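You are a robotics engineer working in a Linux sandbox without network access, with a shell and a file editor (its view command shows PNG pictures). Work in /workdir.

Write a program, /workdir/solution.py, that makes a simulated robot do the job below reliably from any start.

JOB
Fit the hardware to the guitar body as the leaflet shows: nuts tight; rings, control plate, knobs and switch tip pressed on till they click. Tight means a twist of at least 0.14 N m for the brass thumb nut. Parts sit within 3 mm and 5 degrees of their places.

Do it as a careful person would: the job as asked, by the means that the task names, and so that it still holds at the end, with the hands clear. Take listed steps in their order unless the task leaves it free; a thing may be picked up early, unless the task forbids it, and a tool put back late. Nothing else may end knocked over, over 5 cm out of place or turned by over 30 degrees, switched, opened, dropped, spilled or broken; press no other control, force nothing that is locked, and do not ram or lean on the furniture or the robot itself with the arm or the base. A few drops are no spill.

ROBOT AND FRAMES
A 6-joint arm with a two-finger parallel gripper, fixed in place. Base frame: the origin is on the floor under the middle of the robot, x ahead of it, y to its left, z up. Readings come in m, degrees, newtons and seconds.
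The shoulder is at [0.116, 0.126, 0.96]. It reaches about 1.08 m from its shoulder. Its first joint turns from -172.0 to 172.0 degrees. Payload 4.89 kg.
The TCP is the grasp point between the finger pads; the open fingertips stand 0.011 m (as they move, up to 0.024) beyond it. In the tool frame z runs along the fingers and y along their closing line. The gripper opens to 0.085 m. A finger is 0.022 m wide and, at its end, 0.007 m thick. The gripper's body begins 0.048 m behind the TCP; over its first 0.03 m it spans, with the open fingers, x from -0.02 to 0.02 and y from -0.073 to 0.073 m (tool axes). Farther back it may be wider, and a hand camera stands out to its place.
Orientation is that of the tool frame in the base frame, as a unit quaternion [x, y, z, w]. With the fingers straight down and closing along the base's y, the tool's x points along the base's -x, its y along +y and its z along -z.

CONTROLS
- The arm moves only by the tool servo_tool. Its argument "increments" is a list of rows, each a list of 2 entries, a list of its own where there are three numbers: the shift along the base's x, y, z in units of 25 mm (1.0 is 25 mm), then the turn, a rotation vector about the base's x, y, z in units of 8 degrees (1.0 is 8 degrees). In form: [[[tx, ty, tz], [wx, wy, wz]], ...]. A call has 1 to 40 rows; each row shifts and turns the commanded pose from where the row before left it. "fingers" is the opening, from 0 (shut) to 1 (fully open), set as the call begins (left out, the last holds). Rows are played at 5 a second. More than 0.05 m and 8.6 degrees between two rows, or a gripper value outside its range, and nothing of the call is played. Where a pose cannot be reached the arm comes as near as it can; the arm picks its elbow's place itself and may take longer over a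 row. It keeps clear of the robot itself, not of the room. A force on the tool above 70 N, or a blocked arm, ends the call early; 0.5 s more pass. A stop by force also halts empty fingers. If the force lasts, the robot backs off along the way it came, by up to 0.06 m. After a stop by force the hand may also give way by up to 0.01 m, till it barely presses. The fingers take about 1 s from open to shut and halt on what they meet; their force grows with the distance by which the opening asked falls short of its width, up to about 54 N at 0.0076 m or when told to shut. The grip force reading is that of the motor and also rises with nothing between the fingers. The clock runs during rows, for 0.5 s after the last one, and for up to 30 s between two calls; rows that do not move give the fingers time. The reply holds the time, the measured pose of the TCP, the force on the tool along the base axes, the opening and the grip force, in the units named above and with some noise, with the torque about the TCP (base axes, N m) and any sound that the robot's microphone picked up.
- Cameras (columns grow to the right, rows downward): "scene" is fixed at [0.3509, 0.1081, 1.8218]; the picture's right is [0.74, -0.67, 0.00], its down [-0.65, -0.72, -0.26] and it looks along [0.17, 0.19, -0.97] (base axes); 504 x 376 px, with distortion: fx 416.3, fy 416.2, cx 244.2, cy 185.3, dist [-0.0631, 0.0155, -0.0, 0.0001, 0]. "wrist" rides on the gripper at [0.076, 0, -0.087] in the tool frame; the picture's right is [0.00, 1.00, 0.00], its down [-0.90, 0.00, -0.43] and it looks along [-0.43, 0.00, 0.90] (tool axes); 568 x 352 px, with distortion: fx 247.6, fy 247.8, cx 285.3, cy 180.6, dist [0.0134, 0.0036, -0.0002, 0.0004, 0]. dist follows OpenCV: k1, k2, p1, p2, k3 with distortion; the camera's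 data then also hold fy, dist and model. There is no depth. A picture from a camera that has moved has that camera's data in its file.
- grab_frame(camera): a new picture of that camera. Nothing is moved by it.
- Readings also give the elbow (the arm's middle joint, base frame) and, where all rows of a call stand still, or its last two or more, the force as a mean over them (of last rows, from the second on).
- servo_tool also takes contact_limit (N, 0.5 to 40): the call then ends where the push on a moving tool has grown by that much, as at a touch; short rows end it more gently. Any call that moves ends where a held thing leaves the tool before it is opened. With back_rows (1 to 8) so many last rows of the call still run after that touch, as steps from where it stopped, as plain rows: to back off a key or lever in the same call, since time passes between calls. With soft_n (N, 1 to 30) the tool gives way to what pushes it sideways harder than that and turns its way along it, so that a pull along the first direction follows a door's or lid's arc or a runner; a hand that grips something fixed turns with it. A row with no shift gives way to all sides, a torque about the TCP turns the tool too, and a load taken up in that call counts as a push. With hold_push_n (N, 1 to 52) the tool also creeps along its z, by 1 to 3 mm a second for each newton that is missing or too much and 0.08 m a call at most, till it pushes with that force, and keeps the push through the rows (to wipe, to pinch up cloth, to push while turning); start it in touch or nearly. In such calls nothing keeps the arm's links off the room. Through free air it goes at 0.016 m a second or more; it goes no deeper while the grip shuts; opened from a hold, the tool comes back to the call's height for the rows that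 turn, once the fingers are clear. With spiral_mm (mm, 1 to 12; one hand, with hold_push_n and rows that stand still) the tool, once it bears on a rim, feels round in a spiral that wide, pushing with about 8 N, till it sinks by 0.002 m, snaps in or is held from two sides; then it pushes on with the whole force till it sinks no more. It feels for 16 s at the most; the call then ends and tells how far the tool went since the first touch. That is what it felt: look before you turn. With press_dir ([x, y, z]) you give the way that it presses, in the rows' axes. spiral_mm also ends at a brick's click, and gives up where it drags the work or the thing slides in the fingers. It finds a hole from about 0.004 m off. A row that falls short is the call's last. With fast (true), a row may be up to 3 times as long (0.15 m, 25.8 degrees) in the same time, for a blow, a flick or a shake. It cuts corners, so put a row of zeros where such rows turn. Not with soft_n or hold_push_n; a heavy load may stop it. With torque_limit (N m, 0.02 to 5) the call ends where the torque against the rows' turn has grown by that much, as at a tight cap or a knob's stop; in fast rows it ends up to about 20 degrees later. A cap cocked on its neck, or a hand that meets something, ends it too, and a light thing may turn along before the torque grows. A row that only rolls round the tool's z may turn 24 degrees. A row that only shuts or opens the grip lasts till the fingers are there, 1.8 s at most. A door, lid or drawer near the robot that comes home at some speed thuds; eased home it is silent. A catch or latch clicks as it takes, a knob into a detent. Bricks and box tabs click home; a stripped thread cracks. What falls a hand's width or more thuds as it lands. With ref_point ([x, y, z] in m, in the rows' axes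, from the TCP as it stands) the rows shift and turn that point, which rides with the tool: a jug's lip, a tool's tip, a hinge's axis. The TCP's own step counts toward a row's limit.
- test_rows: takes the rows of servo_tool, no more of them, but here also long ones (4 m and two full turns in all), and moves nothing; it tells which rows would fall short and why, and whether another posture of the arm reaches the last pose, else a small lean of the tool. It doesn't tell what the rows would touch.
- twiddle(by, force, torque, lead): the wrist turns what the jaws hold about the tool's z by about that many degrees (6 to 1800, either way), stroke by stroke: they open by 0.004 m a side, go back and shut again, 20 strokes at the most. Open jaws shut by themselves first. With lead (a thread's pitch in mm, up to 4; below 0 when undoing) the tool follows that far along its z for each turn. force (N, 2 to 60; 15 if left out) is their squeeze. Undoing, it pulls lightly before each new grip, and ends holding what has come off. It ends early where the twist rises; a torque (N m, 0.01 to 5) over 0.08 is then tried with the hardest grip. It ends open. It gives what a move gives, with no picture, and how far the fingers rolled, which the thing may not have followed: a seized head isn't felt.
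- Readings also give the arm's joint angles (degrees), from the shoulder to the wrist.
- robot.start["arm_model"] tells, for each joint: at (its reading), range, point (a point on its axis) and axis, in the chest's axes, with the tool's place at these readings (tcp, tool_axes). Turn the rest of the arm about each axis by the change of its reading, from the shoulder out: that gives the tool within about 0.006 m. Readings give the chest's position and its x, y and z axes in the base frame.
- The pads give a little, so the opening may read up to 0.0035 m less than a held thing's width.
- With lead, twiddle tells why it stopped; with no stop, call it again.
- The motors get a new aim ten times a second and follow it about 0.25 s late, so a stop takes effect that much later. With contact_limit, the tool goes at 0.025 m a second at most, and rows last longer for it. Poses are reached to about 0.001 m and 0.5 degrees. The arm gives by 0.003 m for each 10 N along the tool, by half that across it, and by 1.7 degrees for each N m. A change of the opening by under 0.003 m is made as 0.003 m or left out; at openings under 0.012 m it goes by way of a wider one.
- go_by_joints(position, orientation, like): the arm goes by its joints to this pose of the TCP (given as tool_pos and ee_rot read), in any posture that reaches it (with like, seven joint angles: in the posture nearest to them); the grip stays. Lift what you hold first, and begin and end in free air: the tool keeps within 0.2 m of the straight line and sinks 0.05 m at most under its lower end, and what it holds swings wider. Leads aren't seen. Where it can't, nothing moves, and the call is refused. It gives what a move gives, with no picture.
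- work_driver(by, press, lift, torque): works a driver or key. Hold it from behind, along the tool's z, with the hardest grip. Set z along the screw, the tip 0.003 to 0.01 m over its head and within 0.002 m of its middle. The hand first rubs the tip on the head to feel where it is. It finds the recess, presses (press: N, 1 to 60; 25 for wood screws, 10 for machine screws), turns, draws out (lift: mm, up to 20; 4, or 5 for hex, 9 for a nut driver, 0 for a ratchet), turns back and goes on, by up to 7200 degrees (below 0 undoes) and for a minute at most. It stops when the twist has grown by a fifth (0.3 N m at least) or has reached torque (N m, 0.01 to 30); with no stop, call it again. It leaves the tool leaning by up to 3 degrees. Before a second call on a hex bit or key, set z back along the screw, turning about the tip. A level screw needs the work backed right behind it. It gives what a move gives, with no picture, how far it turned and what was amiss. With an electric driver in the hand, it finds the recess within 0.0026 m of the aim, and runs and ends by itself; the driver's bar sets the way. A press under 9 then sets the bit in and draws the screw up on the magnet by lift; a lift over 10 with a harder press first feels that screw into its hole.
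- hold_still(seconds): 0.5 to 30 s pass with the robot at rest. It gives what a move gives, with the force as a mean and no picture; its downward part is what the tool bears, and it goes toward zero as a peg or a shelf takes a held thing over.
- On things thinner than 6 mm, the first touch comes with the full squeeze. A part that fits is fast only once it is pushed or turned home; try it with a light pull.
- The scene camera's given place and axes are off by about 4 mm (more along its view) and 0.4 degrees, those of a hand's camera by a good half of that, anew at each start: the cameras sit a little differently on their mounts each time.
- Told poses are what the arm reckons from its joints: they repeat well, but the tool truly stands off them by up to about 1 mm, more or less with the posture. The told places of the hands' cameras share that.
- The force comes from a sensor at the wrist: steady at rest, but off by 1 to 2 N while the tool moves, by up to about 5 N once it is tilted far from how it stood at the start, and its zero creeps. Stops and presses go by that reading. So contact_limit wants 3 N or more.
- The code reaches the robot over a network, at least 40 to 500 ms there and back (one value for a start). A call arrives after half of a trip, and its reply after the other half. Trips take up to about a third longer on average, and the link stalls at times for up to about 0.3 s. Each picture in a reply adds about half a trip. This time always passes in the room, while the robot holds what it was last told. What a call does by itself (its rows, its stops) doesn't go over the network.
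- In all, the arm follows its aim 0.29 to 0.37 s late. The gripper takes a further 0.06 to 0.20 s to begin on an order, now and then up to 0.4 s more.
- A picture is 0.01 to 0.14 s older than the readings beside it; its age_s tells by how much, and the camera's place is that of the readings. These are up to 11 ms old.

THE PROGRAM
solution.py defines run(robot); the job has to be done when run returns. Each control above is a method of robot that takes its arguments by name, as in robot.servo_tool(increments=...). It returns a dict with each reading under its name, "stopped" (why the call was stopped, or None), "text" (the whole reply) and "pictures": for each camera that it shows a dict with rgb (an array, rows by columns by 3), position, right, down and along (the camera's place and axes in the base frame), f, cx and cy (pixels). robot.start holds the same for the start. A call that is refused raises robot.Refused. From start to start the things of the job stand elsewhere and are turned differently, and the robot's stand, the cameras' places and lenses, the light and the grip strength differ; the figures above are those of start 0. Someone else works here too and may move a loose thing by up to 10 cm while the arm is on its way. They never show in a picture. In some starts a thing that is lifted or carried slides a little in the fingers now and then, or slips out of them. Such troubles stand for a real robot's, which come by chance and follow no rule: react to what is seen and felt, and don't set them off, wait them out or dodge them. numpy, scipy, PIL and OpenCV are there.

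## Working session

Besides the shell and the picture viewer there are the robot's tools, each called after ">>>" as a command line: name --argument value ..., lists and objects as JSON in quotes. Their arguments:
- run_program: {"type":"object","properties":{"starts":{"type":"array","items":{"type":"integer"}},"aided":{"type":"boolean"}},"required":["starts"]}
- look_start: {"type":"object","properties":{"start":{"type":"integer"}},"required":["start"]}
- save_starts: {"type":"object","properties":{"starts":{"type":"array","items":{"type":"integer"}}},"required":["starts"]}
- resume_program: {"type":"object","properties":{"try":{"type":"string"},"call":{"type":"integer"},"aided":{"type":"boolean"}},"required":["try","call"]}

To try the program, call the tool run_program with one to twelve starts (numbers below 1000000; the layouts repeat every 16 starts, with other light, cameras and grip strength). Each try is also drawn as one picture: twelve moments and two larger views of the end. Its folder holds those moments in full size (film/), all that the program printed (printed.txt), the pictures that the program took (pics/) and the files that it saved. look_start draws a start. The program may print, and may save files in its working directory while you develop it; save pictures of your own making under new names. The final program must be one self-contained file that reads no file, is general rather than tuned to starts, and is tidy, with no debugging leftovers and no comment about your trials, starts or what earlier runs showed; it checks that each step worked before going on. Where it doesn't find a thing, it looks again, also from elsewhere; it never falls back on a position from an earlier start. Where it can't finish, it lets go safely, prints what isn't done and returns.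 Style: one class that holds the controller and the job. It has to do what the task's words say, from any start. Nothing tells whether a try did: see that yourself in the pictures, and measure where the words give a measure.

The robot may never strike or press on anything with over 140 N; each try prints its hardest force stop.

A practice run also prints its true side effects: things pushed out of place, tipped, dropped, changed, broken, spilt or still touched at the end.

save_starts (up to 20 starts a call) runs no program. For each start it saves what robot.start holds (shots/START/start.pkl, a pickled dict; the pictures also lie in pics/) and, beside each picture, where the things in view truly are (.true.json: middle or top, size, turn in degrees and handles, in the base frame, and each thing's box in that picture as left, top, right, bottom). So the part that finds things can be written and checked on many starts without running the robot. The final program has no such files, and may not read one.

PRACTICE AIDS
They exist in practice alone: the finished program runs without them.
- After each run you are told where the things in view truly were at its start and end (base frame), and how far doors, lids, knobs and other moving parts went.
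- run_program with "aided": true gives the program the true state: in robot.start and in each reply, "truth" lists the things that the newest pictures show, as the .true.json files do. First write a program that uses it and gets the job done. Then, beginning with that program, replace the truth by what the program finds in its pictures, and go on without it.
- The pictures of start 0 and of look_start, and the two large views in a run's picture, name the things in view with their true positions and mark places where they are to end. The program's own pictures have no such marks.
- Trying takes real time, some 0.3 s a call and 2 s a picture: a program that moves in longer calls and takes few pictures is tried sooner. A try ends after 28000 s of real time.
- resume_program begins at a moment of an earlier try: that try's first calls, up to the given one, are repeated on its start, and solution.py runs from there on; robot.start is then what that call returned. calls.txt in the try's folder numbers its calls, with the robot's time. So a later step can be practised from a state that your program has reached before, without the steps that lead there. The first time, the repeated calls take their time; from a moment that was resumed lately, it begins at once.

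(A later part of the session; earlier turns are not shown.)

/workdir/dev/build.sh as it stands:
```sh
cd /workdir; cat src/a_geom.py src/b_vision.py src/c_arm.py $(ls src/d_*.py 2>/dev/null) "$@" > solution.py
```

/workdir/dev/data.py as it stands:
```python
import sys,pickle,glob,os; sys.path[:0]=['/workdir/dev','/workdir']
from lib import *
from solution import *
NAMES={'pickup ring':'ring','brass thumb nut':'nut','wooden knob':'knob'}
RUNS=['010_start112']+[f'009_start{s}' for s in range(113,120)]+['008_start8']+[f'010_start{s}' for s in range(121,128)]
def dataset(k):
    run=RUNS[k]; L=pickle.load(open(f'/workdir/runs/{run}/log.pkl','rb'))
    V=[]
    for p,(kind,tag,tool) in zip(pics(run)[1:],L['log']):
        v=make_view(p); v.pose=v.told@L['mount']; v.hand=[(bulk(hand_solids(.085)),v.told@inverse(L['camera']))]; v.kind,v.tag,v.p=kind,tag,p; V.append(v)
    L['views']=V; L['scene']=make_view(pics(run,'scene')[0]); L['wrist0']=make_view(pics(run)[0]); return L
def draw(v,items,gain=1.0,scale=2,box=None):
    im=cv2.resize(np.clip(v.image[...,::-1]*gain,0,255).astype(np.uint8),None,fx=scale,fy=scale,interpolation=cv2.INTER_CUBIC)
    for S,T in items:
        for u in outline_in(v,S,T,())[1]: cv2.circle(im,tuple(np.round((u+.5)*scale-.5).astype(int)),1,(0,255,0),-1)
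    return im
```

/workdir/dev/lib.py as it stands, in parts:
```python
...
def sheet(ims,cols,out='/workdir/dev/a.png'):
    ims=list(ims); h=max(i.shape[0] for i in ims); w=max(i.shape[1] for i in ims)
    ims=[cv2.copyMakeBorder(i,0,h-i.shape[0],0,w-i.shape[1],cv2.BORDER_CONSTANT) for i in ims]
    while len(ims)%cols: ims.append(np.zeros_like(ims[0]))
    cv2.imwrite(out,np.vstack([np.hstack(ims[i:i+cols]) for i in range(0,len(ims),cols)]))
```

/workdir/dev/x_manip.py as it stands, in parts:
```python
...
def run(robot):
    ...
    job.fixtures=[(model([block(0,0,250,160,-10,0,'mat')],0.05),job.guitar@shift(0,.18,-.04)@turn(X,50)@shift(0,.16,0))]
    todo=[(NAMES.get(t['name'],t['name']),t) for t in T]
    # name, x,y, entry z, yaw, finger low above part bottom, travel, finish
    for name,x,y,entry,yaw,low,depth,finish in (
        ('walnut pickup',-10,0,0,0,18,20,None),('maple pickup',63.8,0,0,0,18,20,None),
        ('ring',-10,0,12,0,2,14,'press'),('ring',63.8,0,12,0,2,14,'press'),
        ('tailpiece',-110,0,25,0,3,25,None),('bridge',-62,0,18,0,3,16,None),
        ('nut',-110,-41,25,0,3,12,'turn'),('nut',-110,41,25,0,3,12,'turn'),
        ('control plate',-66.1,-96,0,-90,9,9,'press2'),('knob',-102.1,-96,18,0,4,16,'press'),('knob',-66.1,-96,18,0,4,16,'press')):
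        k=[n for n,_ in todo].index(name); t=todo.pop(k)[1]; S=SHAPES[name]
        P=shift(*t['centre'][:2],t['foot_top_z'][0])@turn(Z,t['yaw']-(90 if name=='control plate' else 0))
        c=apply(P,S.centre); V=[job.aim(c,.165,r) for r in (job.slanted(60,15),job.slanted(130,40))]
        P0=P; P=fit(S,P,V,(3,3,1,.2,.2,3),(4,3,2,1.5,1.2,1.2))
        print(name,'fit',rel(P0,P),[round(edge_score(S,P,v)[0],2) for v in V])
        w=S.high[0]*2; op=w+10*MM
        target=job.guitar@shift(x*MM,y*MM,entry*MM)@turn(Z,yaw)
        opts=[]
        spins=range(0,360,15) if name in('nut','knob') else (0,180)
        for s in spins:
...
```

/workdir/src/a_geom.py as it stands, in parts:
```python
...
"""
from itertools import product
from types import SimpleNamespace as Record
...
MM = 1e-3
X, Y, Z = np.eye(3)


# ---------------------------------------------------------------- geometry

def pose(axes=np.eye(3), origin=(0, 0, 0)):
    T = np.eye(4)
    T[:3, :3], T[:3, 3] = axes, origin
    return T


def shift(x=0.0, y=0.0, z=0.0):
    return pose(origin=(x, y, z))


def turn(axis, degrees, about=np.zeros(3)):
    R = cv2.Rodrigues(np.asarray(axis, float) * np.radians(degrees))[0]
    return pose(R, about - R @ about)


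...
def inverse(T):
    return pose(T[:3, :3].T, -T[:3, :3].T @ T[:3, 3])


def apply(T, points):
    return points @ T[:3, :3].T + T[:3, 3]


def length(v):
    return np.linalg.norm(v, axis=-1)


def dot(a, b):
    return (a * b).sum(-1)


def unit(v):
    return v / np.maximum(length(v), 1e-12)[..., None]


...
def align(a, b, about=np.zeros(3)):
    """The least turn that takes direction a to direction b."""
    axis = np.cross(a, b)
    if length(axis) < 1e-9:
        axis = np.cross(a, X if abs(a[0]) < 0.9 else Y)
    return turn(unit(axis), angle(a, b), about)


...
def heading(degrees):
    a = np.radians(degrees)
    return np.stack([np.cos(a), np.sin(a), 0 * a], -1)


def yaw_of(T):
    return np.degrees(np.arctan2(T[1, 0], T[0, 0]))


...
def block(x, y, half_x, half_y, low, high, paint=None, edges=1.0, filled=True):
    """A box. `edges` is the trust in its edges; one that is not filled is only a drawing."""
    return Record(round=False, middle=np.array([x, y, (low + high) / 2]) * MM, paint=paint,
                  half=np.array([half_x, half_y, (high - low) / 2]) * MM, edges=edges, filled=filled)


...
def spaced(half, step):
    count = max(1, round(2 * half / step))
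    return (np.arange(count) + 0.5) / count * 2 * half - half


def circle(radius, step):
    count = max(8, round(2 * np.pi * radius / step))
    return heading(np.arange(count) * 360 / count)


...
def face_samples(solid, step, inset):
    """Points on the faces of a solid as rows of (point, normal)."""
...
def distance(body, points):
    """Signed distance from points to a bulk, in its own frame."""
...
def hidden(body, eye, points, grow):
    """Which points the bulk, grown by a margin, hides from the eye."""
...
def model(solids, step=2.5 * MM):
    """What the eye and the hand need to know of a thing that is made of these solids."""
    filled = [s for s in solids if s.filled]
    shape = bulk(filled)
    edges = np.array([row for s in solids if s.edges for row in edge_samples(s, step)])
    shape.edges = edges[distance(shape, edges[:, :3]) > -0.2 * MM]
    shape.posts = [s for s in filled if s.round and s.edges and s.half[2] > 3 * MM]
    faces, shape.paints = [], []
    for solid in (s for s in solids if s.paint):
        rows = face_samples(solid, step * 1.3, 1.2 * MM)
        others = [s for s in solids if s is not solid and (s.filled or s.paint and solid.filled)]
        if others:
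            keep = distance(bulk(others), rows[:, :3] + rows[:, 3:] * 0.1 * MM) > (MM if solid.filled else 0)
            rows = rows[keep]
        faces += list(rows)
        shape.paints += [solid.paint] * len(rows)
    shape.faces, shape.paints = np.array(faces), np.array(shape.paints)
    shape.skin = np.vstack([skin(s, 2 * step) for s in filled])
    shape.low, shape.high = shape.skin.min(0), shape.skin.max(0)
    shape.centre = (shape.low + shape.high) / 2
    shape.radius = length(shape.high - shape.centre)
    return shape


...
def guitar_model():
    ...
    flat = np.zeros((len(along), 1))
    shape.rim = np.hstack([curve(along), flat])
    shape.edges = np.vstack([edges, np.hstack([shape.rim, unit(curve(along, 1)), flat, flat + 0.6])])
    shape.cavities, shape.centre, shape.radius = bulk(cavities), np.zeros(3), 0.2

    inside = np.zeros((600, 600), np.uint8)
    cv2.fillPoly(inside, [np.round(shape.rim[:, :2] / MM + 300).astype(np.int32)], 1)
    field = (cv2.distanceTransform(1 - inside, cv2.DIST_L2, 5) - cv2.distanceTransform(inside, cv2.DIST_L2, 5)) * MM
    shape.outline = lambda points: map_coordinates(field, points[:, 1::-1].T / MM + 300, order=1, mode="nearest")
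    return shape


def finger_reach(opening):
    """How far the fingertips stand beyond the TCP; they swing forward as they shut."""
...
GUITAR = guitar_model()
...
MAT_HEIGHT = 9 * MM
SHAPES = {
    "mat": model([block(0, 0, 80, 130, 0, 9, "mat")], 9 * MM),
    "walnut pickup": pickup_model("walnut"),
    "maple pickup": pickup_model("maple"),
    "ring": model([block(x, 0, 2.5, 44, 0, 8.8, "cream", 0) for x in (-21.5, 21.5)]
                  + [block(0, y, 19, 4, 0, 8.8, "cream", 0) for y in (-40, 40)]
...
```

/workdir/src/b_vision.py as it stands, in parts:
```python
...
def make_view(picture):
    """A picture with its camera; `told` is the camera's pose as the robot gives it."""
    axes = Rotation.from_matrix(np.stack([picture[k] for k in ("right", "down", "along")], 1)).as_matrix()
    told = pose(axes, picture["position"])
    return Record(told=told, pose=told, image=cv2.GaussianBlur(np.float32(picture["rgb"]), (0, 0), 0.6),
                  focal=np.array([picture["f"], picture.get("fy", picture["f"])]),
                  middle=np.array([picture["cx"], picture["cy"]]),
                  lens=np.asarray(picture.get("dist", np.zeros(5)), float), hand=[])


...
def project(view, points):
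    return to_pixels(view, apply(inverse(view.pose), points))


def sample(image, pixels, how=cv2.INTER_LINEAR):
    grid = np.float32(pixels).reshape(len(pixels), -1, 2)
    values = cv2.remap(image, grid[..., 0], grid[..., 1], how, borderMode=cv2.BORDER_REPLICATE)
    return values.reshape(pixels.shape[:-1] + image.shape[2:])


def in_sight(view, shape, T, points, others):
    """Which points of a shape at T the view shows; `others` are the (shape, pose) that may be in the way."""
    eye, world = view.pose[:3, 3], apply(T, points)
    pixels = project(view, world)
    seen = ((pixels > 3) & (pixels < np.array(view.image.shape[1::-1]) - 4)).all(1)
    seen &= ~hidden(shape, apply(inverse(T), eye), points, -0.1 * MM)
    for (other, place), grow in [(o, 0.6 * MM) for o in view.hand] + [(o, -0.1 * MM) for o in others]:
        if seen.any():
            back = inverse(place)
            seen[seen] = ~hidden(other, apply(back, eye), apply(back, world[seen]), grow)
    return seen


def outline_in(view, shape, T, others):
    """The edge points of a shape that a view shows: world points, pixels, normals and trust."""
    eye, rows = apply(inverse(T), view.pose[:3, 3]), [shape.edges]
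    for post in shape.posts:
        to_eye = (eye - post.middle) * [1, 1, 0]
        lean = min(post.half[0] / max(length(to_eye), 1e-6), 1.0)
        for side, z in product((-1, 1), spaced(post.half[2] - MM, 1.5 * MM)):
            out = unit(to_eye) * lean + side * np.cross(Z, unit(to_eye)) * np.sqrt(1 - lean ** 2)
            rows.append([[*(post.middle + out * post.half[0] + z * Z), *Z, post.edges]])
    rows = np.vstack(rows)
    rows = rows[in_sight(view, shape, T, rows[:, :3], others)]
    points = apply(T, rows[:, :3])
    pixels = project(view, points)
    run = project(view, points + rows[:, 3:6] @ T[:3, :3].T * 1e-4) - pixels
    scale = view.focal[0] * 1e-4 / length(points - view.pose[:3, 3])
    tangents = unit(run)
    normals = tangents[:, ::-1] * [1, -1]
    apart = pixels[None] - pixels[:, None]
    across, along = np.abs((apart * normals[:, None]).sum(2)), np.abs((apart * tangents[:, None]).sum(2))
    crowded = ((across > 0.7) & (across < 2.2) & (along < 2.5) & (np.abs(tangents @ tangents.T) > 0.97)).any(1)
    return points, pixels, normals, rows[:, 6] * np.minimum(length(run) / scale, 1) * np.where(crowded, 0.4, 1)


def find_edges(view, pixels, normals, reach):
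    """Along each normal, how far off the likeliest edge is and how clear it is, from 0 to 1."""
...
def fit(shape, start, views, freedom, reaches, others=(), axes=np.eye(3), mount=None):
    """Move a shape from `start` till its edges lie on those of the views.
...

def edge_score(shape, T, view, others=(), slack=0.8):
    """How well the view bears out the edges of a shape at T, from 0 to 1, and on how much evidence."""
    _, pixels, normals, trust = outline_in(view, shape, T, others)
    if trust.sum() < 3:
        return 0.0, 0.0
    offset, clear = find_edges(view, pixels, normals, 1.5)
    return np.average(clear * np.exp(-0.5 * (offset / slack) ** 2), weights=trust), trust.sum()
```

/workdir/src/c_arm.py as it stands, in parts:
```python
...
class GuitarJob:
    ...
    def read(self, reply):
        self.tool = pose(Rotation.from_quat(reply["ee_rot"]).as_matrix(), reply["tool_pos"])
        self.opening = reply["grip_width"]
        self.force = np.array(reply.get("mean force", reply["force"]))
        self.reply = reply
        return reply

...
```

View /workdir/dev/a.png

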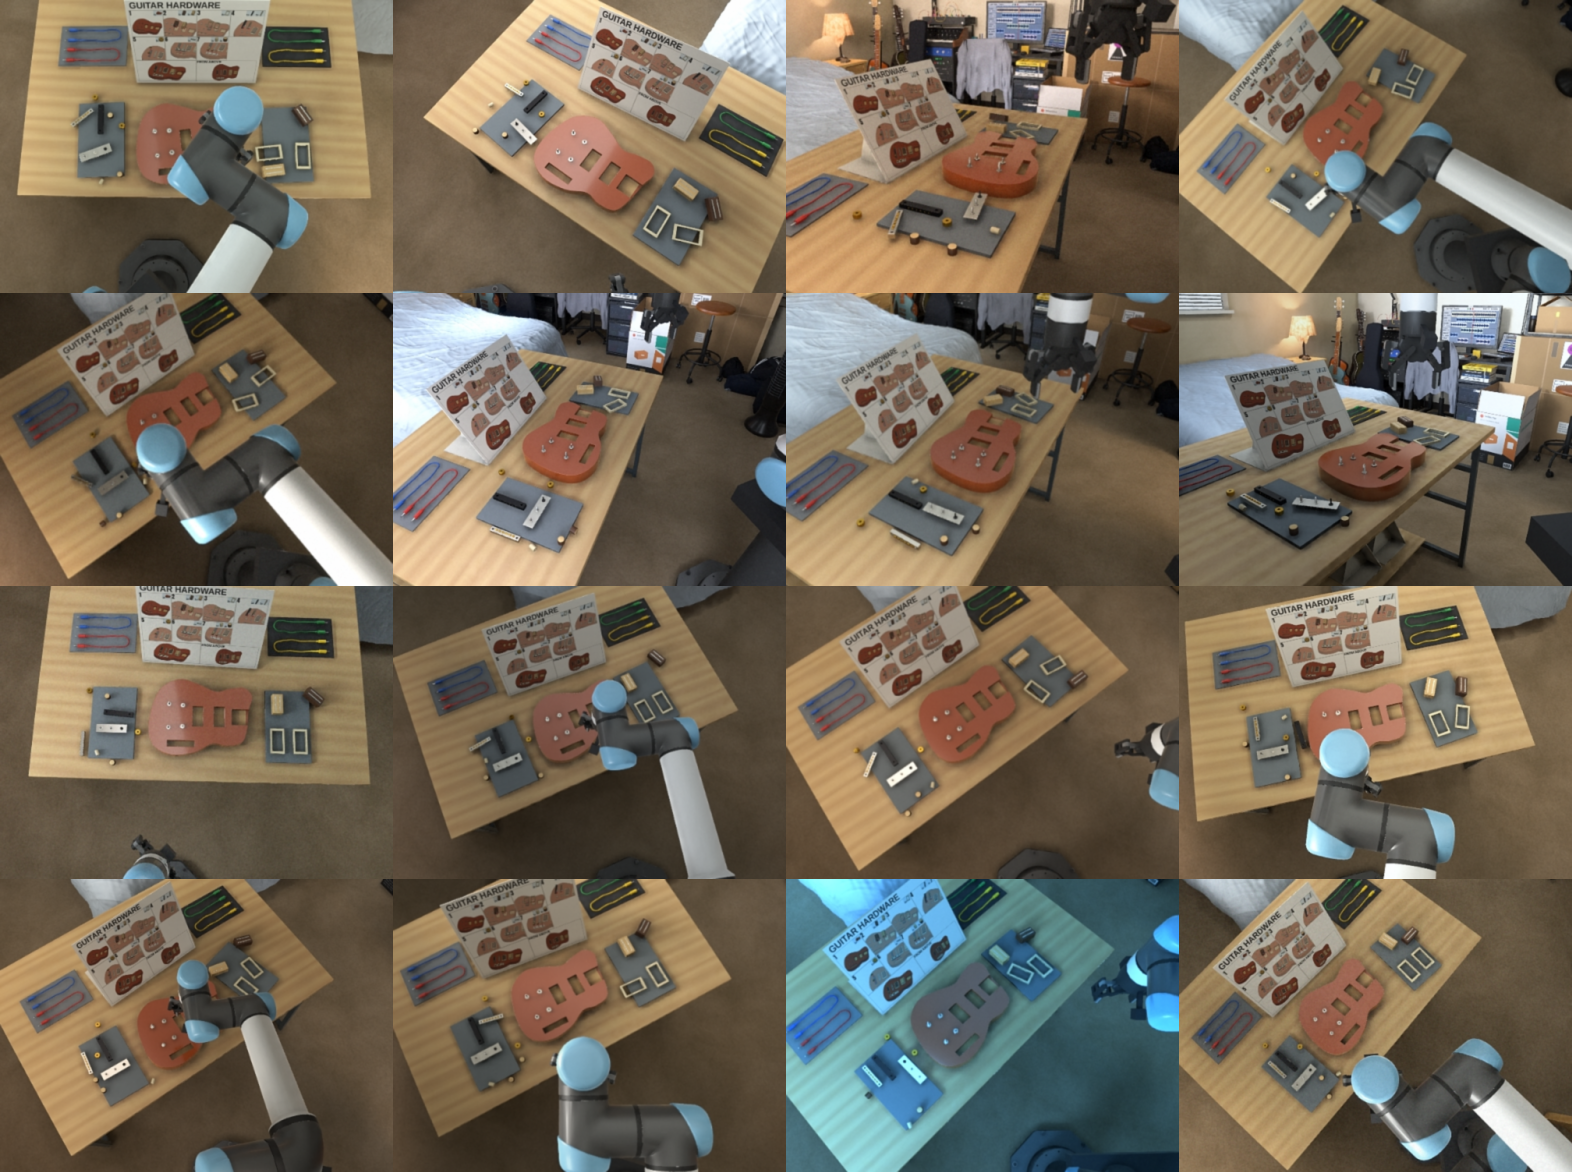

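```bash
cd /workdir; python3 - <<'E'
import sys; sys.path.insert(0,'dev')
from data import *
ims=[]
for k in range(16):
    L=dataset(k); v=[v for v in L['views'] if v.kind=='survey'][4]
    ims.append(cv2.resize(v.image[...,::-1].astype(np.uint8),None,fx=.7,fy=.7,interpolation=cv2.INTER_AREA))
sheet(ims,4)
E
```

```text
(no output)
```

View /workdir/dev/a.png

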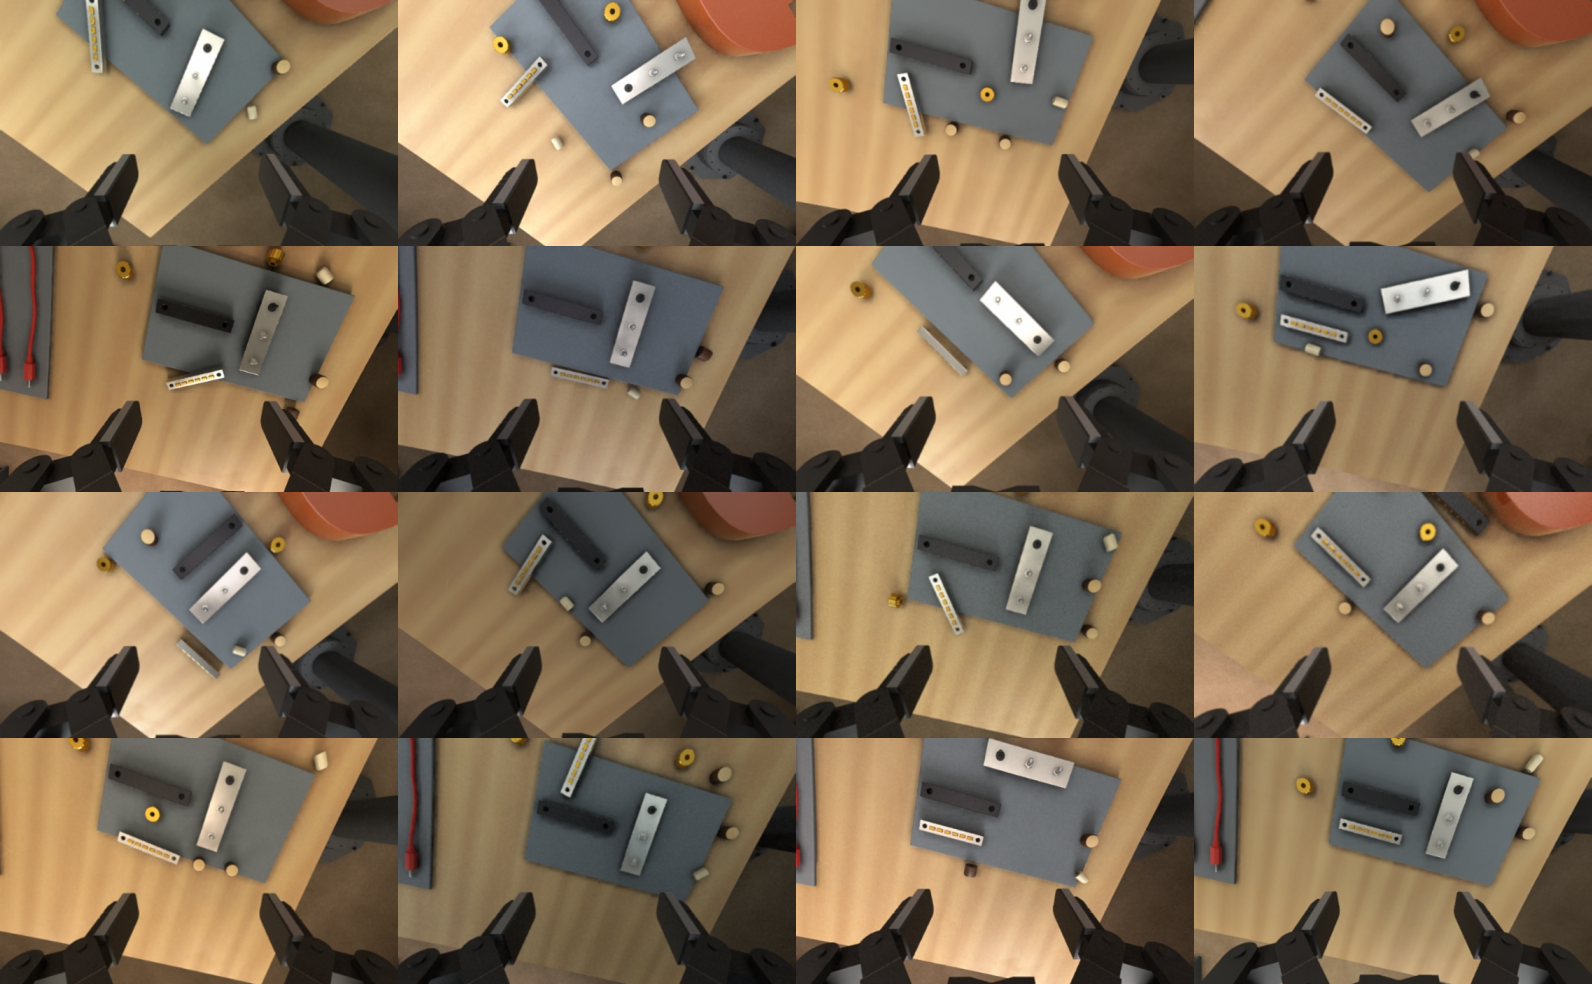

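```bash
cd /workdir; cat > dev/colstat.py <<'E'
from data import *
from collections import defaultdict
def tone(rgb):
    l=np.log(rgb+4); return np.stack([l[...,0]-l[...,1],l[...,1]-l[...,2],l[...,1]],-1)
R=defaultdict(list); GT={}
for k in range(16):
    L=dataset(k); g=L['guitar']; V=L['views']
    gx,gy=np.meshgrid(np.arange(-.52,.52,.01),np.arange(-.18,.17,.01)); pts=np.stack([gx.ravel(),gy.ravel(),0*gx.ravel()-.04],1)
    pts=pts[(GUITAR.outline(pts)>.02)&((abs(abs(pts[:,0])-.31)>.11)|(abs(pts[:,1])>.16))]
    refs=[]
    for v in V:
        s=in_sight(v,GUITAR,g,pts,()); v.ref=np.median(tone(sample(v.image,project(v,apply(g,pts[s])))),0); refs.append(v.ref)
    refs=np.array(refs); print(k,'table',np.round(np.median(refs,0),2),'sd',np.round(refs.std(0),2))
    ref=np.median(refs[:5],0)
    for t in L['truth']:
        n=NAMES.get(t['name'],t['name'])
        if n.endswith('board'): n='mat'
        if n not in SHAPES or t['tilt']>1: continue
        S=SHAPES[n]; P=shift(*t['centre'][:2],t['foot_top_z'][0])@turn(Z,t['yaw']-(90 if n=='control plate' else 0))
        W=[v for v in V if v.kind=='survey' or v.kind=='part' and v.tag['centre']==t['centre']]
        P=fit(S,P,W,(3,3,1,.2,.2,3),(3,2,1.5,1.2))
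        for v in W:
            if edge_score(S,P,v)[0]<.35: continue
            eye=apply(inverse(P),v.pose[:3,3]); F=S.faces
            s=in_sight(v,S,P,F[:,:3]+F[:,3:]*2e-4,[(GUITAR,g)])&(dot(unit(eye-F[:,:3]),F[:,3:])>.35)
            if not s.any(): continue
            c=tone(sample(v.image,project(v,apply(P,F[s,:3]))))
            for p in set(S.paints[s]):
                for up in (1,0):
                    m=(S.paints[s]==p)&((F[s,5]>.5)==up)
                    if m.sum()>1: R[p,n,up].append(np.r_[np.median(c[m],0)-ref,np.median(c[m],0)[2]-v.ref[2]])
    for v in V[:5]:
        p=np.stack([gx.ravel(),gy.ravel(),0*gx.ravel()],1); p=p[GUITAR.outline(p)<-.01]; s=in_sight(v,GUITAR,g,p,())
        c=np.median(tone(sample(v.image,project(v,apply(g,p[s])))),0); R['red','guitar',1].append(np.r_[c-ref,c[2]-v.ref[2]])
    v=L['scene']; s=in_sight(v,GUITAR,g,pts,()); r=np.median(tone(sample(v.image,project(v,apply(g,pts[s])))),0)
    c=np.percentile(tone(sample(v.image,project(v,apply(g,p)))),60,axis=0); R['red','scene',1].append(np.r_[c-r,0])
for k in sorted(R):
    a=np.array(R[k]); print(*k,len(a),*[np.round(np.percentile(a[:,j],[3,50,97]),2) for j in range(4)])
E
cd dev; time python3 colstat.py
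```

```text
0 table [0.16 0.35 4.93] sd [0.01 0.03 0.12]
1 table [0.17 0.28 5.12] sd [0.02 0.04 0.2 ]
2 table [0.21 0.36 4.94] sd [0.01 0.03 0.16]
3 table [0.22 0.34 4.74] sd [0.01 0.03 0.19]
4 table [0.24 0.42 4.91] sd [0.01 0.02 0.08]
5 table [0.18 0.29 4.78] sd [0.01 0.03 0.2 ]
6 table [0.2  0.34 4.94] sd [0.01 0.03 0.14]
7 table [0.18 0.3  4.87] sd [0.02 0.04 0.13]
8 table [0.18 0.31 5.01] sd [0.01 0.03 0.16]
9 table [0.19 0.33 4.78] sd [0.01 0.01 0.07]
10 table [0.18 0.36 4.89] sd [0.01 0.02 0.15]
11 table [0.2  0.34 5.06] sd [0.01 0.01 0.07]
12 table [0.25 0.42 4.85] sd [0.01 0.03 0.19]
13 table [0.16 0.32 4.73] sd [0.01 0.01 0.11]
14 table [0.22 0.35 4.94] sd [0.02 0.03 0.15]
15 table [0.17 0.33 4.98] sd [0.01 0.02 0.07]
black control plate 0 45 [-0.21 -0.16 -0.09] [-0.35 -0.3  -0.23] [-1.74 -1.37 -1.16] [-2.11 -1.56 -1.24]
black control plate 1 73 [-0.21 -0.17 -0.14] [-0.33 -0.3  -0.27] [-1.27 -1.01 -0.49] [-1.47 -1.16 -0.8 ]
black tailpiece 0 28 [-0.3  -0.24 -0.16] [-0.44 -0.36 -0.23] [-2.35 -1.86 -1.46] [-2.54 -2.11 -1.62]
black tailpiece 1 77 [-0.21 -0.17 -0.14] [-0.38 -0.36 -0.33] [-1.72 -1.07 -0.6 ] [-1.94 -1.24 -0.85]
brass bridge 0 33 [-0.1  -0.04  0.04] [-0.09  0.05  0.3 ] [-0.51 -0.23  0.13] [-0.78 -0.36 -0.09]
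brass bridge 1 59 [-0.    0.04  0.08] [0.38 0.56 0.77] [-0.24  0.12  0.38] [-0.57 -0.1   0.28]
brass nut 0 55 [-0.04  0.21  0.27] [0.24 0.73 1.05] [-1.31 -0.74 -0.4 ] [-1.34 -0.87 -0.57]
brass nut 1 105 [-0.04  0.05  0.11] [0.47 0.68 0.79] [-0.55  0.03  0.55] [-0.61 -0.07  0.36]
cream ring 0 132 [-0.15 -0.12 -0.07] [-0.15 -0.1  -0.03] [-0.93 -0.47  0.04] [-0.92 -0.5   0.  ]
cream ring 1 155 [-0.16 -0.14 -0.12] [-0.16 -0.15 -0.12] [0.16 0.35 0.56] [0.17 0.33 0.51]
hole bridge 1 53 [-0.24 -0.14  0.  ] [-0.31 -0.14  0.01] [-2.07 -1.33 -0.83] [-2.27 -1.52 -1.01]
hole tailpiece 1 65 [-0.3  -0.21 -0.09] [-0.45 -0.36 -0.11] [-3.24 -2.66 -1.58] [-3.52 -2.74 -1.77]
maple knob 1 123 [-0.06 -0.04 -0.02] [-0.05 -0.01  0.02] [0.03 0.26 0.46] [-0.09  0.08  0.26]
maple maple pickup 0 26 [-0.04 -0.    0.04] [-0.    0.04  0.09] [-0.81 -0.42 -0.23] [-0.76 -0.43 -0.24]
maple maple pickup 1 72 [-0.04 -0.03 -0.01] [-0.02  0.02  0.04] [0.06 0.21 0.36] [0.06 0.18 0.32]
mat mat 1 33 [-0.27 -0.25 -0.24] [-0.38 -0.35 -0.33] [-0.47 -0.29 -0.05] [-0.46 -0.36 -0.2 ]
red guitar 1 80 [0.21 0.34 0.49] [-0.12 -0.03  0.14] [-0.64 -0.43 -0.21] [-0.69 -0.42 -0.24]
red scene 1 16 [0.19 0.31 0.38] [-0.16 -0.08 -0.01] [-0.46 -0.37 -0.07] [0. 0. 0.]
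steel bridge 0 24 [-0.25 -0.22 -0.04] [-0.32 -0.29 -0.02] [-1.22 -0.66 -0.29] [-1.54 -0.79 -0.52]
steel bridge 1 60 [-0.19 -0.16 -0.13] [-0.28 -0.26 -0.22] [-0.07  0.29  0.6 ] [-0.4   0.1   0.44]
steel control plate 0 23 [-0.2  -0.18 -0.16] [-0.31 -0.28 -0.27] [-0.64 -0.42  0.06] [-0.85 -0.54 -0.05]
steel control plate 1 77 [-0.2  -0.17 -0.14] [-0.33 -0.28 -0.26] [-0.22  0.3   0.7 ] [-0.46  0.09  0.47]
steel maple pickup 0 30 [-0.12 -0.08 -0.04] [-0.19 -0.11 -0.03] [-0.05  0.16  0.44] [0.01 0.16 0.35]
steel maple pickup 1 72 [-0.19 -0.15 -0.1 ] [-0.28 -0.23 -0.16] [-0.1   0.25  0.56] [-0.04  0.24  0.58]
steel walnut pickup 0 14 [-0.15 -0.13 -0.08] [-0.28 -0.25 -0.23] [-0.18 -0.    0.23] [-0.16 -0.09  0.2 ]
steel walnut pickup 1 27 [-0.19 -0.17 -0.15] [-0.3  -0.28 -0.26] [0.01 0.33 0.59] [0.06 0.3  0.52]
walnut knob 0 64 [0.06 0.14 0.21] [-0.15 -0.01  0.14] [-1.68 -1.42 -1.11] [-1.93 -1.56 -1.23]
walnut walnut pickup 0 14 [0.06 0.1  0.17] [-0.15 -0.07  0.05] [-1.52 -1.19 -1.05] [-1.51 -1.27 -1.1 ]
walnut walnut pickup 1 29 [0.02 0.07 0.11] [-0.19 -0.15 -0.11] [-0.79 -0.61 -0.4 ] [-0.74 -0.62 -0.44]
real	0m25.748s
user	0m25.699s
sys	0m0.224s
```

```bash
cd /workdir; python3 - <<'E'
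import sys; sys.path.insert(0,'dev')
from data import *
# leaflet geometry check
ims=[]
for k in (0,12):
    L=dataset(k); t=[t for t in L['truth'] if 'leaflet' in t['name']][0]
    T=shift(*t['centre'][:2],.74)@turn(Z,t['yaw'])
    for v in [L['scene']]+[L['views'][i] for i in (0,7)]:
        im=cv2.resize(v.image[...,::-1].astype(np.uint8),(568,376) if v is L['scene'] else (568,352))
        sc=np.array([568/v.image.shape[1],1])
        C=np.array([[-.21,-.0965,0],[.21,-.0965,0],[.21,.0965,0],[-.21,.0965,0],[-.21,-.0965,0],[-.21,.03,.265],[.21,.03,.265],[.21,-.0965,0]])
        for a,b in zip(C,C[1:]):
            for u in project(v,apply(T,np.linspace(a,b,25)))*sc:
                if abs(u).max()<2000: cv2.circle(im,tuple(np.round(u).astype(int)),1,(0,255,0),-1)
        ims.append(im)
for k in (5,7,2):
    ims.append(cv2.resize(dataset(k)['scene'].image[50:250,0:300,::-1].astype(np.uint8),(568,376),interpolation=cv2.INTER_CUBIC))
sheet(ims,3)
E
```

```text
(no output)
```

View /workdir/dev/a.png

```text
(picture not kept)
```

```bash
cd /workdir; python3 - <<'E'
s=open('src/b_vision.py').read()
a=s.index('def in_sight'); b=s.index('def outline_in')
s=s[:a]+'''def in_sight(view, points, things):
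    """Which points the view shows; `things` are the (shape, pose) that may be in the way."""
    pixels = project(view, points)
    seen = ((pixels > 3) & (pixels < np.array(view.image.shape[1::-1]) - 4)).all(1)
    for (shape, T), grow in [(t, 0.6 * MM) for t in view.hand] + [(t, -0.1 * MM) for t in things]:
        if seen.any():
            back = inverse(T)
            seen[seen] = ~hidden(shape, apply(back, view.pose[:3, 3]), apply(back, points[seen]), grow)
    return seen


def edges_from(shape, eye):
    """The edges of a shape with the flanks of its round solids, as seen from a point in its frame."""
    rows = [shape.edges]
    for post in shape.posts:
        to_eye = (eye - post.middle) * [1, 1, 0]
        lean = min(post.half[0] / max(length(to_eye), 1e-6), 1.0)
        for side, z in product((-1, 1), spaced(post.half[2] - MM, 1.5 * MM)):
            out = unit(to_eye) * lean + side * np.cross(Z, unit(to_eye)) * np.sqrt(1 - lean ** 2)
            rows.append([[*(post.middle + out * post.half[0] + z * Z), *Z, post.edges * (lean < 0.3)]])
    return np.vstack(rows)


'''+s[b:]
a=s.index('    eye, rows = apply(inverse(T), view.pose'); b=s.index('    points = apply(T, rows[:, :3])')
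s=s[:a]+'''    rows = edges_from(shape, apply(inverse(T), view.pose[:3, 3]))
    rows = rows[in_sight(view, apply(T, rows[:, :3]), [(shape, T), *others])]
'''+s[b:]
a=s.index('def edge_score')
s=s[:a]+'''def tone(rgb):
    """Colours as the logarithms of red over green, green over blue, and green."""
    return np.log(np.maximum(rgb, 0) + 4) @ np.float32([[1, 0, 0], [-1, 1, 1], [0, -1, 0]])


def likeness(tones, paints, upward=1.0):
    """How well tones, taken against that of the table, suit these paints; side faces are darker."""
    usual = PAINTS[paints, :3] - 0.7 * (1 - np.clip(upward, 0, 1))[..., None] * Z
    return 1 / (1 + (((tones - usual) / PAINTS[paints, 3:]) ** 2).sum(-1) / 4) ** 2


def paint_weights(paints):
    """Weights for samples of paint that give the small patches a say too."""
    return np.bincount(paints)[paints] ** -0.6


def agreement(shape, T, views, others=()):
    """How well the views bear out the edges and the paints of a shape at T, each from 0 to 1."""
    edges, trusts, colours, paints = [[0.0]], [[3.0]], [[0.0]], [[len(PAINTS)]]
    points, normals = apply(T, shape.faces[:, :3]), shape.faces[:, 3:] @ T[:3, :3].T
    for view in views:
        _, pixels, across, trust = outline_in(view, shape, T, others)
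        if len(pixels):
            offset, clear = find_edges(view, pixels, across, 1.5)
            edges.append(clear * np.exp(-0.5 * (offset / 0.8) ** 2))
            trusts.append(trust)
        seen = dot(unit(view.pose[:3, 3] - points), normals) > 0.35
        seen &= (shape.paints != PAINT["steel"]) | (normals[:, 2] > 0.5)
        seen[seen] = in_sight(view, points[seen] + normals[seen] * 0.2 * MM, [(shape, T), *others])
        if seen.any():
            tones = tone(sample(view.image, project(view, points[seen]))) - view.table
            colours.append(likeness(tones, shape.paints[seen], normals[seen, 2]))
            paints.append(shape.paints[seen])
    weights = paint_weights(np.concatenate(paints))
    weights[0] = 0.1
    return (np.average(np.concatenate(edges), weights=np.concatenate(trusts)),
            np.average(np.concatenate(colours), weights=weights))


def score(shape, T, views, others=()):
    edges, paints = agreement(shape, T, views, others)
    return edges * (0.25 + paints)


# ---------------------------------------------------------------- searching

def chart(views, frame, half, cell, others=()):
    """Evidence on a grid of level planes: for a height, maps of edges in 8 directions and of each paint."""
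    x, y = np.meshgrid(*(np.arange(-h, h, cell) for h in half))
    flat = np.stack([x, y, 0 * x], -1)
    sides = np.float32(heading(np.arange(8) * 22.5))

    @cache
    def layer(level):
        points = apply(frame, flat + level * 2 * cell * Z)
        total, count = np.zeros((8 + len(PAINTS),) + x.shape, np.float32), np.zeros(x.shape, np.float32)
        for view in views:
            coarse = points[2::4, 2::4]
            seen = in_sight(view, coarse.reshape(-1, 3), others).reshape(coarse.shape[:2])
            if not seen.any():
                continue
            seen = cv2.resize(np.float32(seen), x.shape[::-1]) ** 2
            blur = 0.4 * cell * view.focal[0] / length(view.pose[:3, 3] - coarse).min()
            image = sample(cv2.GaussianBlur(view.image, (0, 0), blur), project(view, points))
            down, right = np.gradient(image, axis=(0, 1))
            slopes = np.array([length(right * a + down * b) for a, b, _ in sides])
            contrast = np.maximum(slopes - np.roll(slopes, 4, 0), 0) / (length(image) + 40)
            tones = tone(image) - view.table
            total += seen * np.array([*(contrast / (contrast + 0.03)), *(likeness(tones, p) for p in PAINT.values())])
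            count += seen
        return total / np.maximum(count, 0.7)

    return Record(layer=layer, frame=frame, cell=cell, points=flat)


def stencil(shape, rest, cell):
    """The edges and paints of a resting shape that show from above, as rows of (point, channel, weight)."""
    back = inverse(rest)

    def shown(points):
        return sum(~hidden(shape, apply(back, 0.3 * Z + 0.08 * side), points, -0.1 * MM)
                   for side in heading(np.arange(4) * 90.0 + 45)) >= 3

    edges = edges_from(shape, apply(back, Z))
    tangents = edges[:, 3:6] @ rest[:3, :3].T
    flanks = np.arange(len(edges)) >= len(shape.edges)
    keep = (shown(edges[:, :3]) | flanks) & (abs(tangents[:, 2]) < 0.85) & (edges[:, 6] > 0)
    top = (shape.faces[:, 3:] @ rest[2, :3] > 0.5) & shown(shape.faces[:, :3] + shape.faces[:, 3:] * 0.2 * MM)
    keep, top = (np.flatnonzero(k)[::1 + k.sum() // most] for k, most in ((keep, 70), (top, 45)))
    return Record(edges=apply(rest, edges[keep, :3]), trusts=edges[keep, 6] / edges[keep, 6].sum(),
                  normals=np.degrees(np.arctan2(tangents[keep, 1], tangents[keep, 0])) + 90,
                  faces=apply(rest, shape.faces[top, :3]), paints=shape.paints[top],
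                  weights=paint_weights(shape.paints[top]) / max(paint_weights(shape.paints[top]).sum(), 1e-9))


def search(maps, shape, rest, heights, spins, count):
    """The likeliest poses of a shape that rests in a given way at one of these heights, as (score, pose)."""
    marks, (rows, columns) = stencil(shape, rest, maps.cell), maps.points.shape[:2]

    def gather(points, channels, weights):
        total = np.zeros((rows, columns), np.float32)
        for (x, y, level), channel, weight in zip(np.int32(np.round(points / maps.cell / [1, 1, 2])), channels, weights):
            total[max(-y, 0):rows - max(y, 0), max(-x, 0):columns - max(x, 0)] += np.float32(weight) * maps.layer(
                level)[channel, max(y, 0):rows + min(y, 0), max(x, 0):columns + min(x, 0)]
        return total

    poses = [shift(z=height) @ turn(Z, spin) for height in heights for spin in spins]
    best, which = np.zeros((rows, columns), np.float32), np.zeros((rows, columns), int)
    for k, T in enumerate(poses):
        edges = gather(apply(T, marks.edges), np.int32(np.round((marks.normals + yaw_of(T)) / 22.5)) % 8, marks.trusts)
        value = edges * (0.15 + gather(apply(T, marks.faces), 8 + marks.paints, marks.weights))
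        which[value > best] = k
        best = np.maximum(best, value)
    peaks = np.argwhere((best == maximum_filter(best, int(8 * MM / maps.cell) + 3)) & (best > 0.02))
    peaks = sorted(map(tuple, peaks), key=lambda peak: -best[peak])[:count]
    return [(best[p], maps.frame @ shift(*maps.points[p]) @ poses[which[p]] @ rest) for p in peaks]
'''
s=s.replace('''lens=np.asarray(picture.get("dist", np.zeros(5)), float), hand=[])''','''lens=np.asarray(picture.get("dist", np.zeros(5)), float), hand=[], table=None)''')
open('src/b_vision.py','w').write(s)

s=open('src/a_geom.py').read()
s=s.replace('from itertools import product','from functools import cache\nfrom itertools import product')
s=s.replace('''X, Y, Z = np.eye(3)
''','''X, Y, Z = np.eye(3)

# The tone of each paint on a level face, against that of the table, and how far it may stray.
PAINT = {name: k for k, name in enumerate("black brass cream hole maple mat paper red steel walnut".split())}
PAINTS = np.float32([(-0.17, -0.34, -1.2, 0.07, 0.08, 0.6), (0.07, 0.68, 0.0, 0.12, 0.25, 0.6),
                     (-0.13, -0.14, 0.3, 0.04, 0.06, 0.45), (-0.1, -0.15, -1.8, 0.4, 0.5, 0.8),
                     (-0.03, 0.01, 0.22, 0.04, 0.06, 0.4), (-0.25, -0.35, -0.3, 0.04, 0.06, 0.4),
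                     (-0.16, -0.27, 0.3, 0.05, 0.06, 0.5), (0.34, -0.03, -0.43, 0.13, 0.15, 0.5),
                     (-0.17, -0.27, 0.25, 0.05, 0.06, 0.5), (0.1, -0.09, -0.65, 0.07, 0.12, 0.4)])
''')
s=s.replace("shape.paints += [solid.paint] * len(rows)","shape.paints += [PAINT[solid.paint]] * len(rows)")
s=s.replace("np.array(faces), np.array(shape.paints)","np.array(faces), np.array(shape.paints, int)")
s=s.replace('''    shape.outline = lambda points: map_coordinates(field, points[:, 1::-1].T / MM + 300, order=1, mode="nearest")
''','''    shape.outline = lambda points: map_coordinates(field, points[:, 1::-1].T / MM + 300, order=1, mode="nearest")
    faces = face_samples(block(0, 0, 180, 140, -1, 0), 0.02, 0)
    shape.faces = faces[(faces[:, 5] > 0) & (shape.outline(faces) < -0.008) & (distance(shape.cavities, faces[:, :3]) > 0.005)]
    shape.paints = np.full(len(shape.faces), PAINT["red"])
''')
s=s.replace('''SHAPES = {
    "mat": model([block(0, 0, 80, 130, 0, 9, "mat")], 9 * MM),
''','''MAT = model([block(0, 0, 80, 130, 0, 9, "mat")], 9 * MM)
LEAFLET = model([block(0, 161, 210, 161, -3, 0, "paper")], 15 * MM)
SHAPES = {
''')
s+='''def resting(shape, up):
    """The pose of a shape that lies on z = 0 over the origin, with its direction `up` pointing up."""
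    T = align(up, Z) @ shift(*-shape.centre)
    return shift(z=-apply(T, shape.skin)[:, 2].min()) @ T


'''
open('src/a_geom.py','w').write(s)
E
bash dev/build.sh; cat > dev/t_search.py <<'E'
from data import *
import time
def table_tone(views,g):
    gx,gy=np.meshgrid(np.arange(-.52,.52,.01),np.arange(-.18,.17,.01)); pts=np.stack([gx.ravel(),gy.ravel(),0*gx.ravel()-.04],1)
    pts=apply(g,pts[(GUITAR.outline(pts)>.02)&((abs(abs(pts[:,0])-.31)>.11)|(abs(pts[:,1])>.16))])
    return np.median(np.vstack([tone(sample(v.image,project(v,pts[in_sight(v,pts,[(GUITAR,g)])]))) for v in views]),0)
def prep(k):
    L=dataset(k); ref=table_tone(L['views'][:5],L['guitar'])
    for v in L['views']: v.table=ref
    return L
UPS={'walnut pickup':[Z],'maple pickup':[Z],'ring':[Z],'tailpiece':[Z],'bridge':[Z,X,-X],'control plate':[Z],'nut':[Z,X],'knob':[Z,X],'switch tip':[X,Z]}
if __name__=='__main__':
  for k in map(int,sys.argv[1:]):
    L=prep(k); g=L['guitar']
    for x,names in ((.32,list(UPS)[:3]),(-.31,list(UPS)[3:])):
        V=[v for v in L['views'] if v.kind=='survey' and v.tag==x]; t0=time.time()
        maps=chart(V,g@shift(x*1.1,.03,-.04),(.2,.27),.0015,[(GUITAR,g)])
        for n in names:
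            S=SHAPES[n]; C=[]
            for up in UPS[n]:
                rnd=n in('nut','knob','switch tip')
                spins=[0] if rnd and up is Z else np.arange(0,360 if n in('control plate','knob','switch tip') else 180,min(15,np.degrees(.003/S.radius)))
                C+=[(s,T,up) for s,T in search(maps,S,resting(S,up),(0,.009),spins,4)]
            C.sort(key=lambda c:-c[0]); tr=[t for t in L['truth'] if NAMES.get(t['name'],t['name'])==n]
            out=[]
            for s,T,up in C[:5]:
                d=min(length(apply(T,S.centre)[:2]-t['centre'][:2]) for t in tr)*1000
                out.append('%s%.2f%s'%('*' if d<7 else '',s,'' if up is Z else 'L'))
            print(k,n,len(tr),[t['tilt'] for t in tr],*out)
        print('  t %.1f'%(time.time()-t0))
E
cd dev; python3 t_search.py 4 5 8 11
```

```text
4 walnut pickup 1 [11] *0.61 0.30 0.19 0.17
4 maple pickup 1 [0] *0.50 0.28 0.26 0.26
4 ring 2 [0, 0] *0.90 *0.86 0.20 0.19
  t 2.3
4 tailpiece 1 [0] *0.57 0.41 0.40 0.40
4 bridge 1 [16] 0.49L 0.42L 0.42L 0.38L *0.36
4 control plate 1 [0] *0.61 0.36 0.34 0.31
4 nut 2 [90, 0] *0.63 *0.39L *0.29L *0.18 0.17
4 knob 2 [0, 90] *0.54 *0.40L 0.37L 0.36L 0.33L
4 switch tip 1 [90] 0.67 *0.67L 0.60 0.20 0.17
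  t 5.4
5 walnut pickup 1 [11] *0.56 0.29 0.24 0.20
5 maple pickup 1 [0] *0.54 0.29 0.26 0.22
5 ring 2 [0, 0] *0.85 *0.84 0.23 0.22
  t 2.2
5 tailpiece 1 [0] *0.64 0.35 0.30 0.24
5 bridge 1 [0] 0.53L 0.47L *0.45 0.42L 0.36L
5 control plate 1 [0] *0.74 0.40 0.38 0.36
5 nut 2 [0, 0] *0.64 *0.55 *0.42L *0.35L 0.16
5 knob 2 [90, 0] *0.60 *0.46L 0.29L 0.24L 0.22
5 switch tip 1 [90] *0.43L *0.35 0.22L 0.22L 0.21L
  t 5.3
8 walnut pickup 1 [11] *0.58 0.30 0.25 0.20
8 maple pickup 1 [0] *0.49 0.32 0.26 0.26
8 ring 2 [0, 0] *0.98 *0.97 0.35 0.35
  t 2.2
8 tailpiece 1 [0] *0.60 0.33 0.31 0.30
8 bridge 1 [90] 0.54L *0.53L *0.52L 0.50L 0.50L
8 control plate 1 [0] *0.63 0.39 0.34 0.30
8 nut 2 [0, 0] *0.75 *0.62 *0.47L *0.41L 0.19
8 knob 2 [0, 0] *0.68 *0.50 0.36L 0.32L 0.29L
8 switch tip 1 [90] *0.48 *0.47 *0.45L 0.26L 0.19
  t 5.3
11 walnut pickup 1 [13] *0.50 *0.46 0.34 0.28
11 maple pickup 1 [0] *0.56 0.27 0.26 0.26
11 ring 2 [0, 0] *0.93 *0.89 0.26 0.25
  t 2.2
11 tailpiece 1 [0] *0.69 0.40 0.32 0.30
11 bridge 1 [0] *0.64 0.59L 0.55L 0.50L 0.44L
11 control plate 1 [0] *0.76 0.43 0.43 0.34
11 nut 2 [0, 0] *0.66 *0.62 *0.46L *0.36L 0.18
11 knob 2 [0, 0] *0.72 *0.71 0.37L 0.30L 0.30L
11 switch tip 1 [90] *0.77L *0.63 *0.62 0.25L 0.24L
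  t 5.4
```

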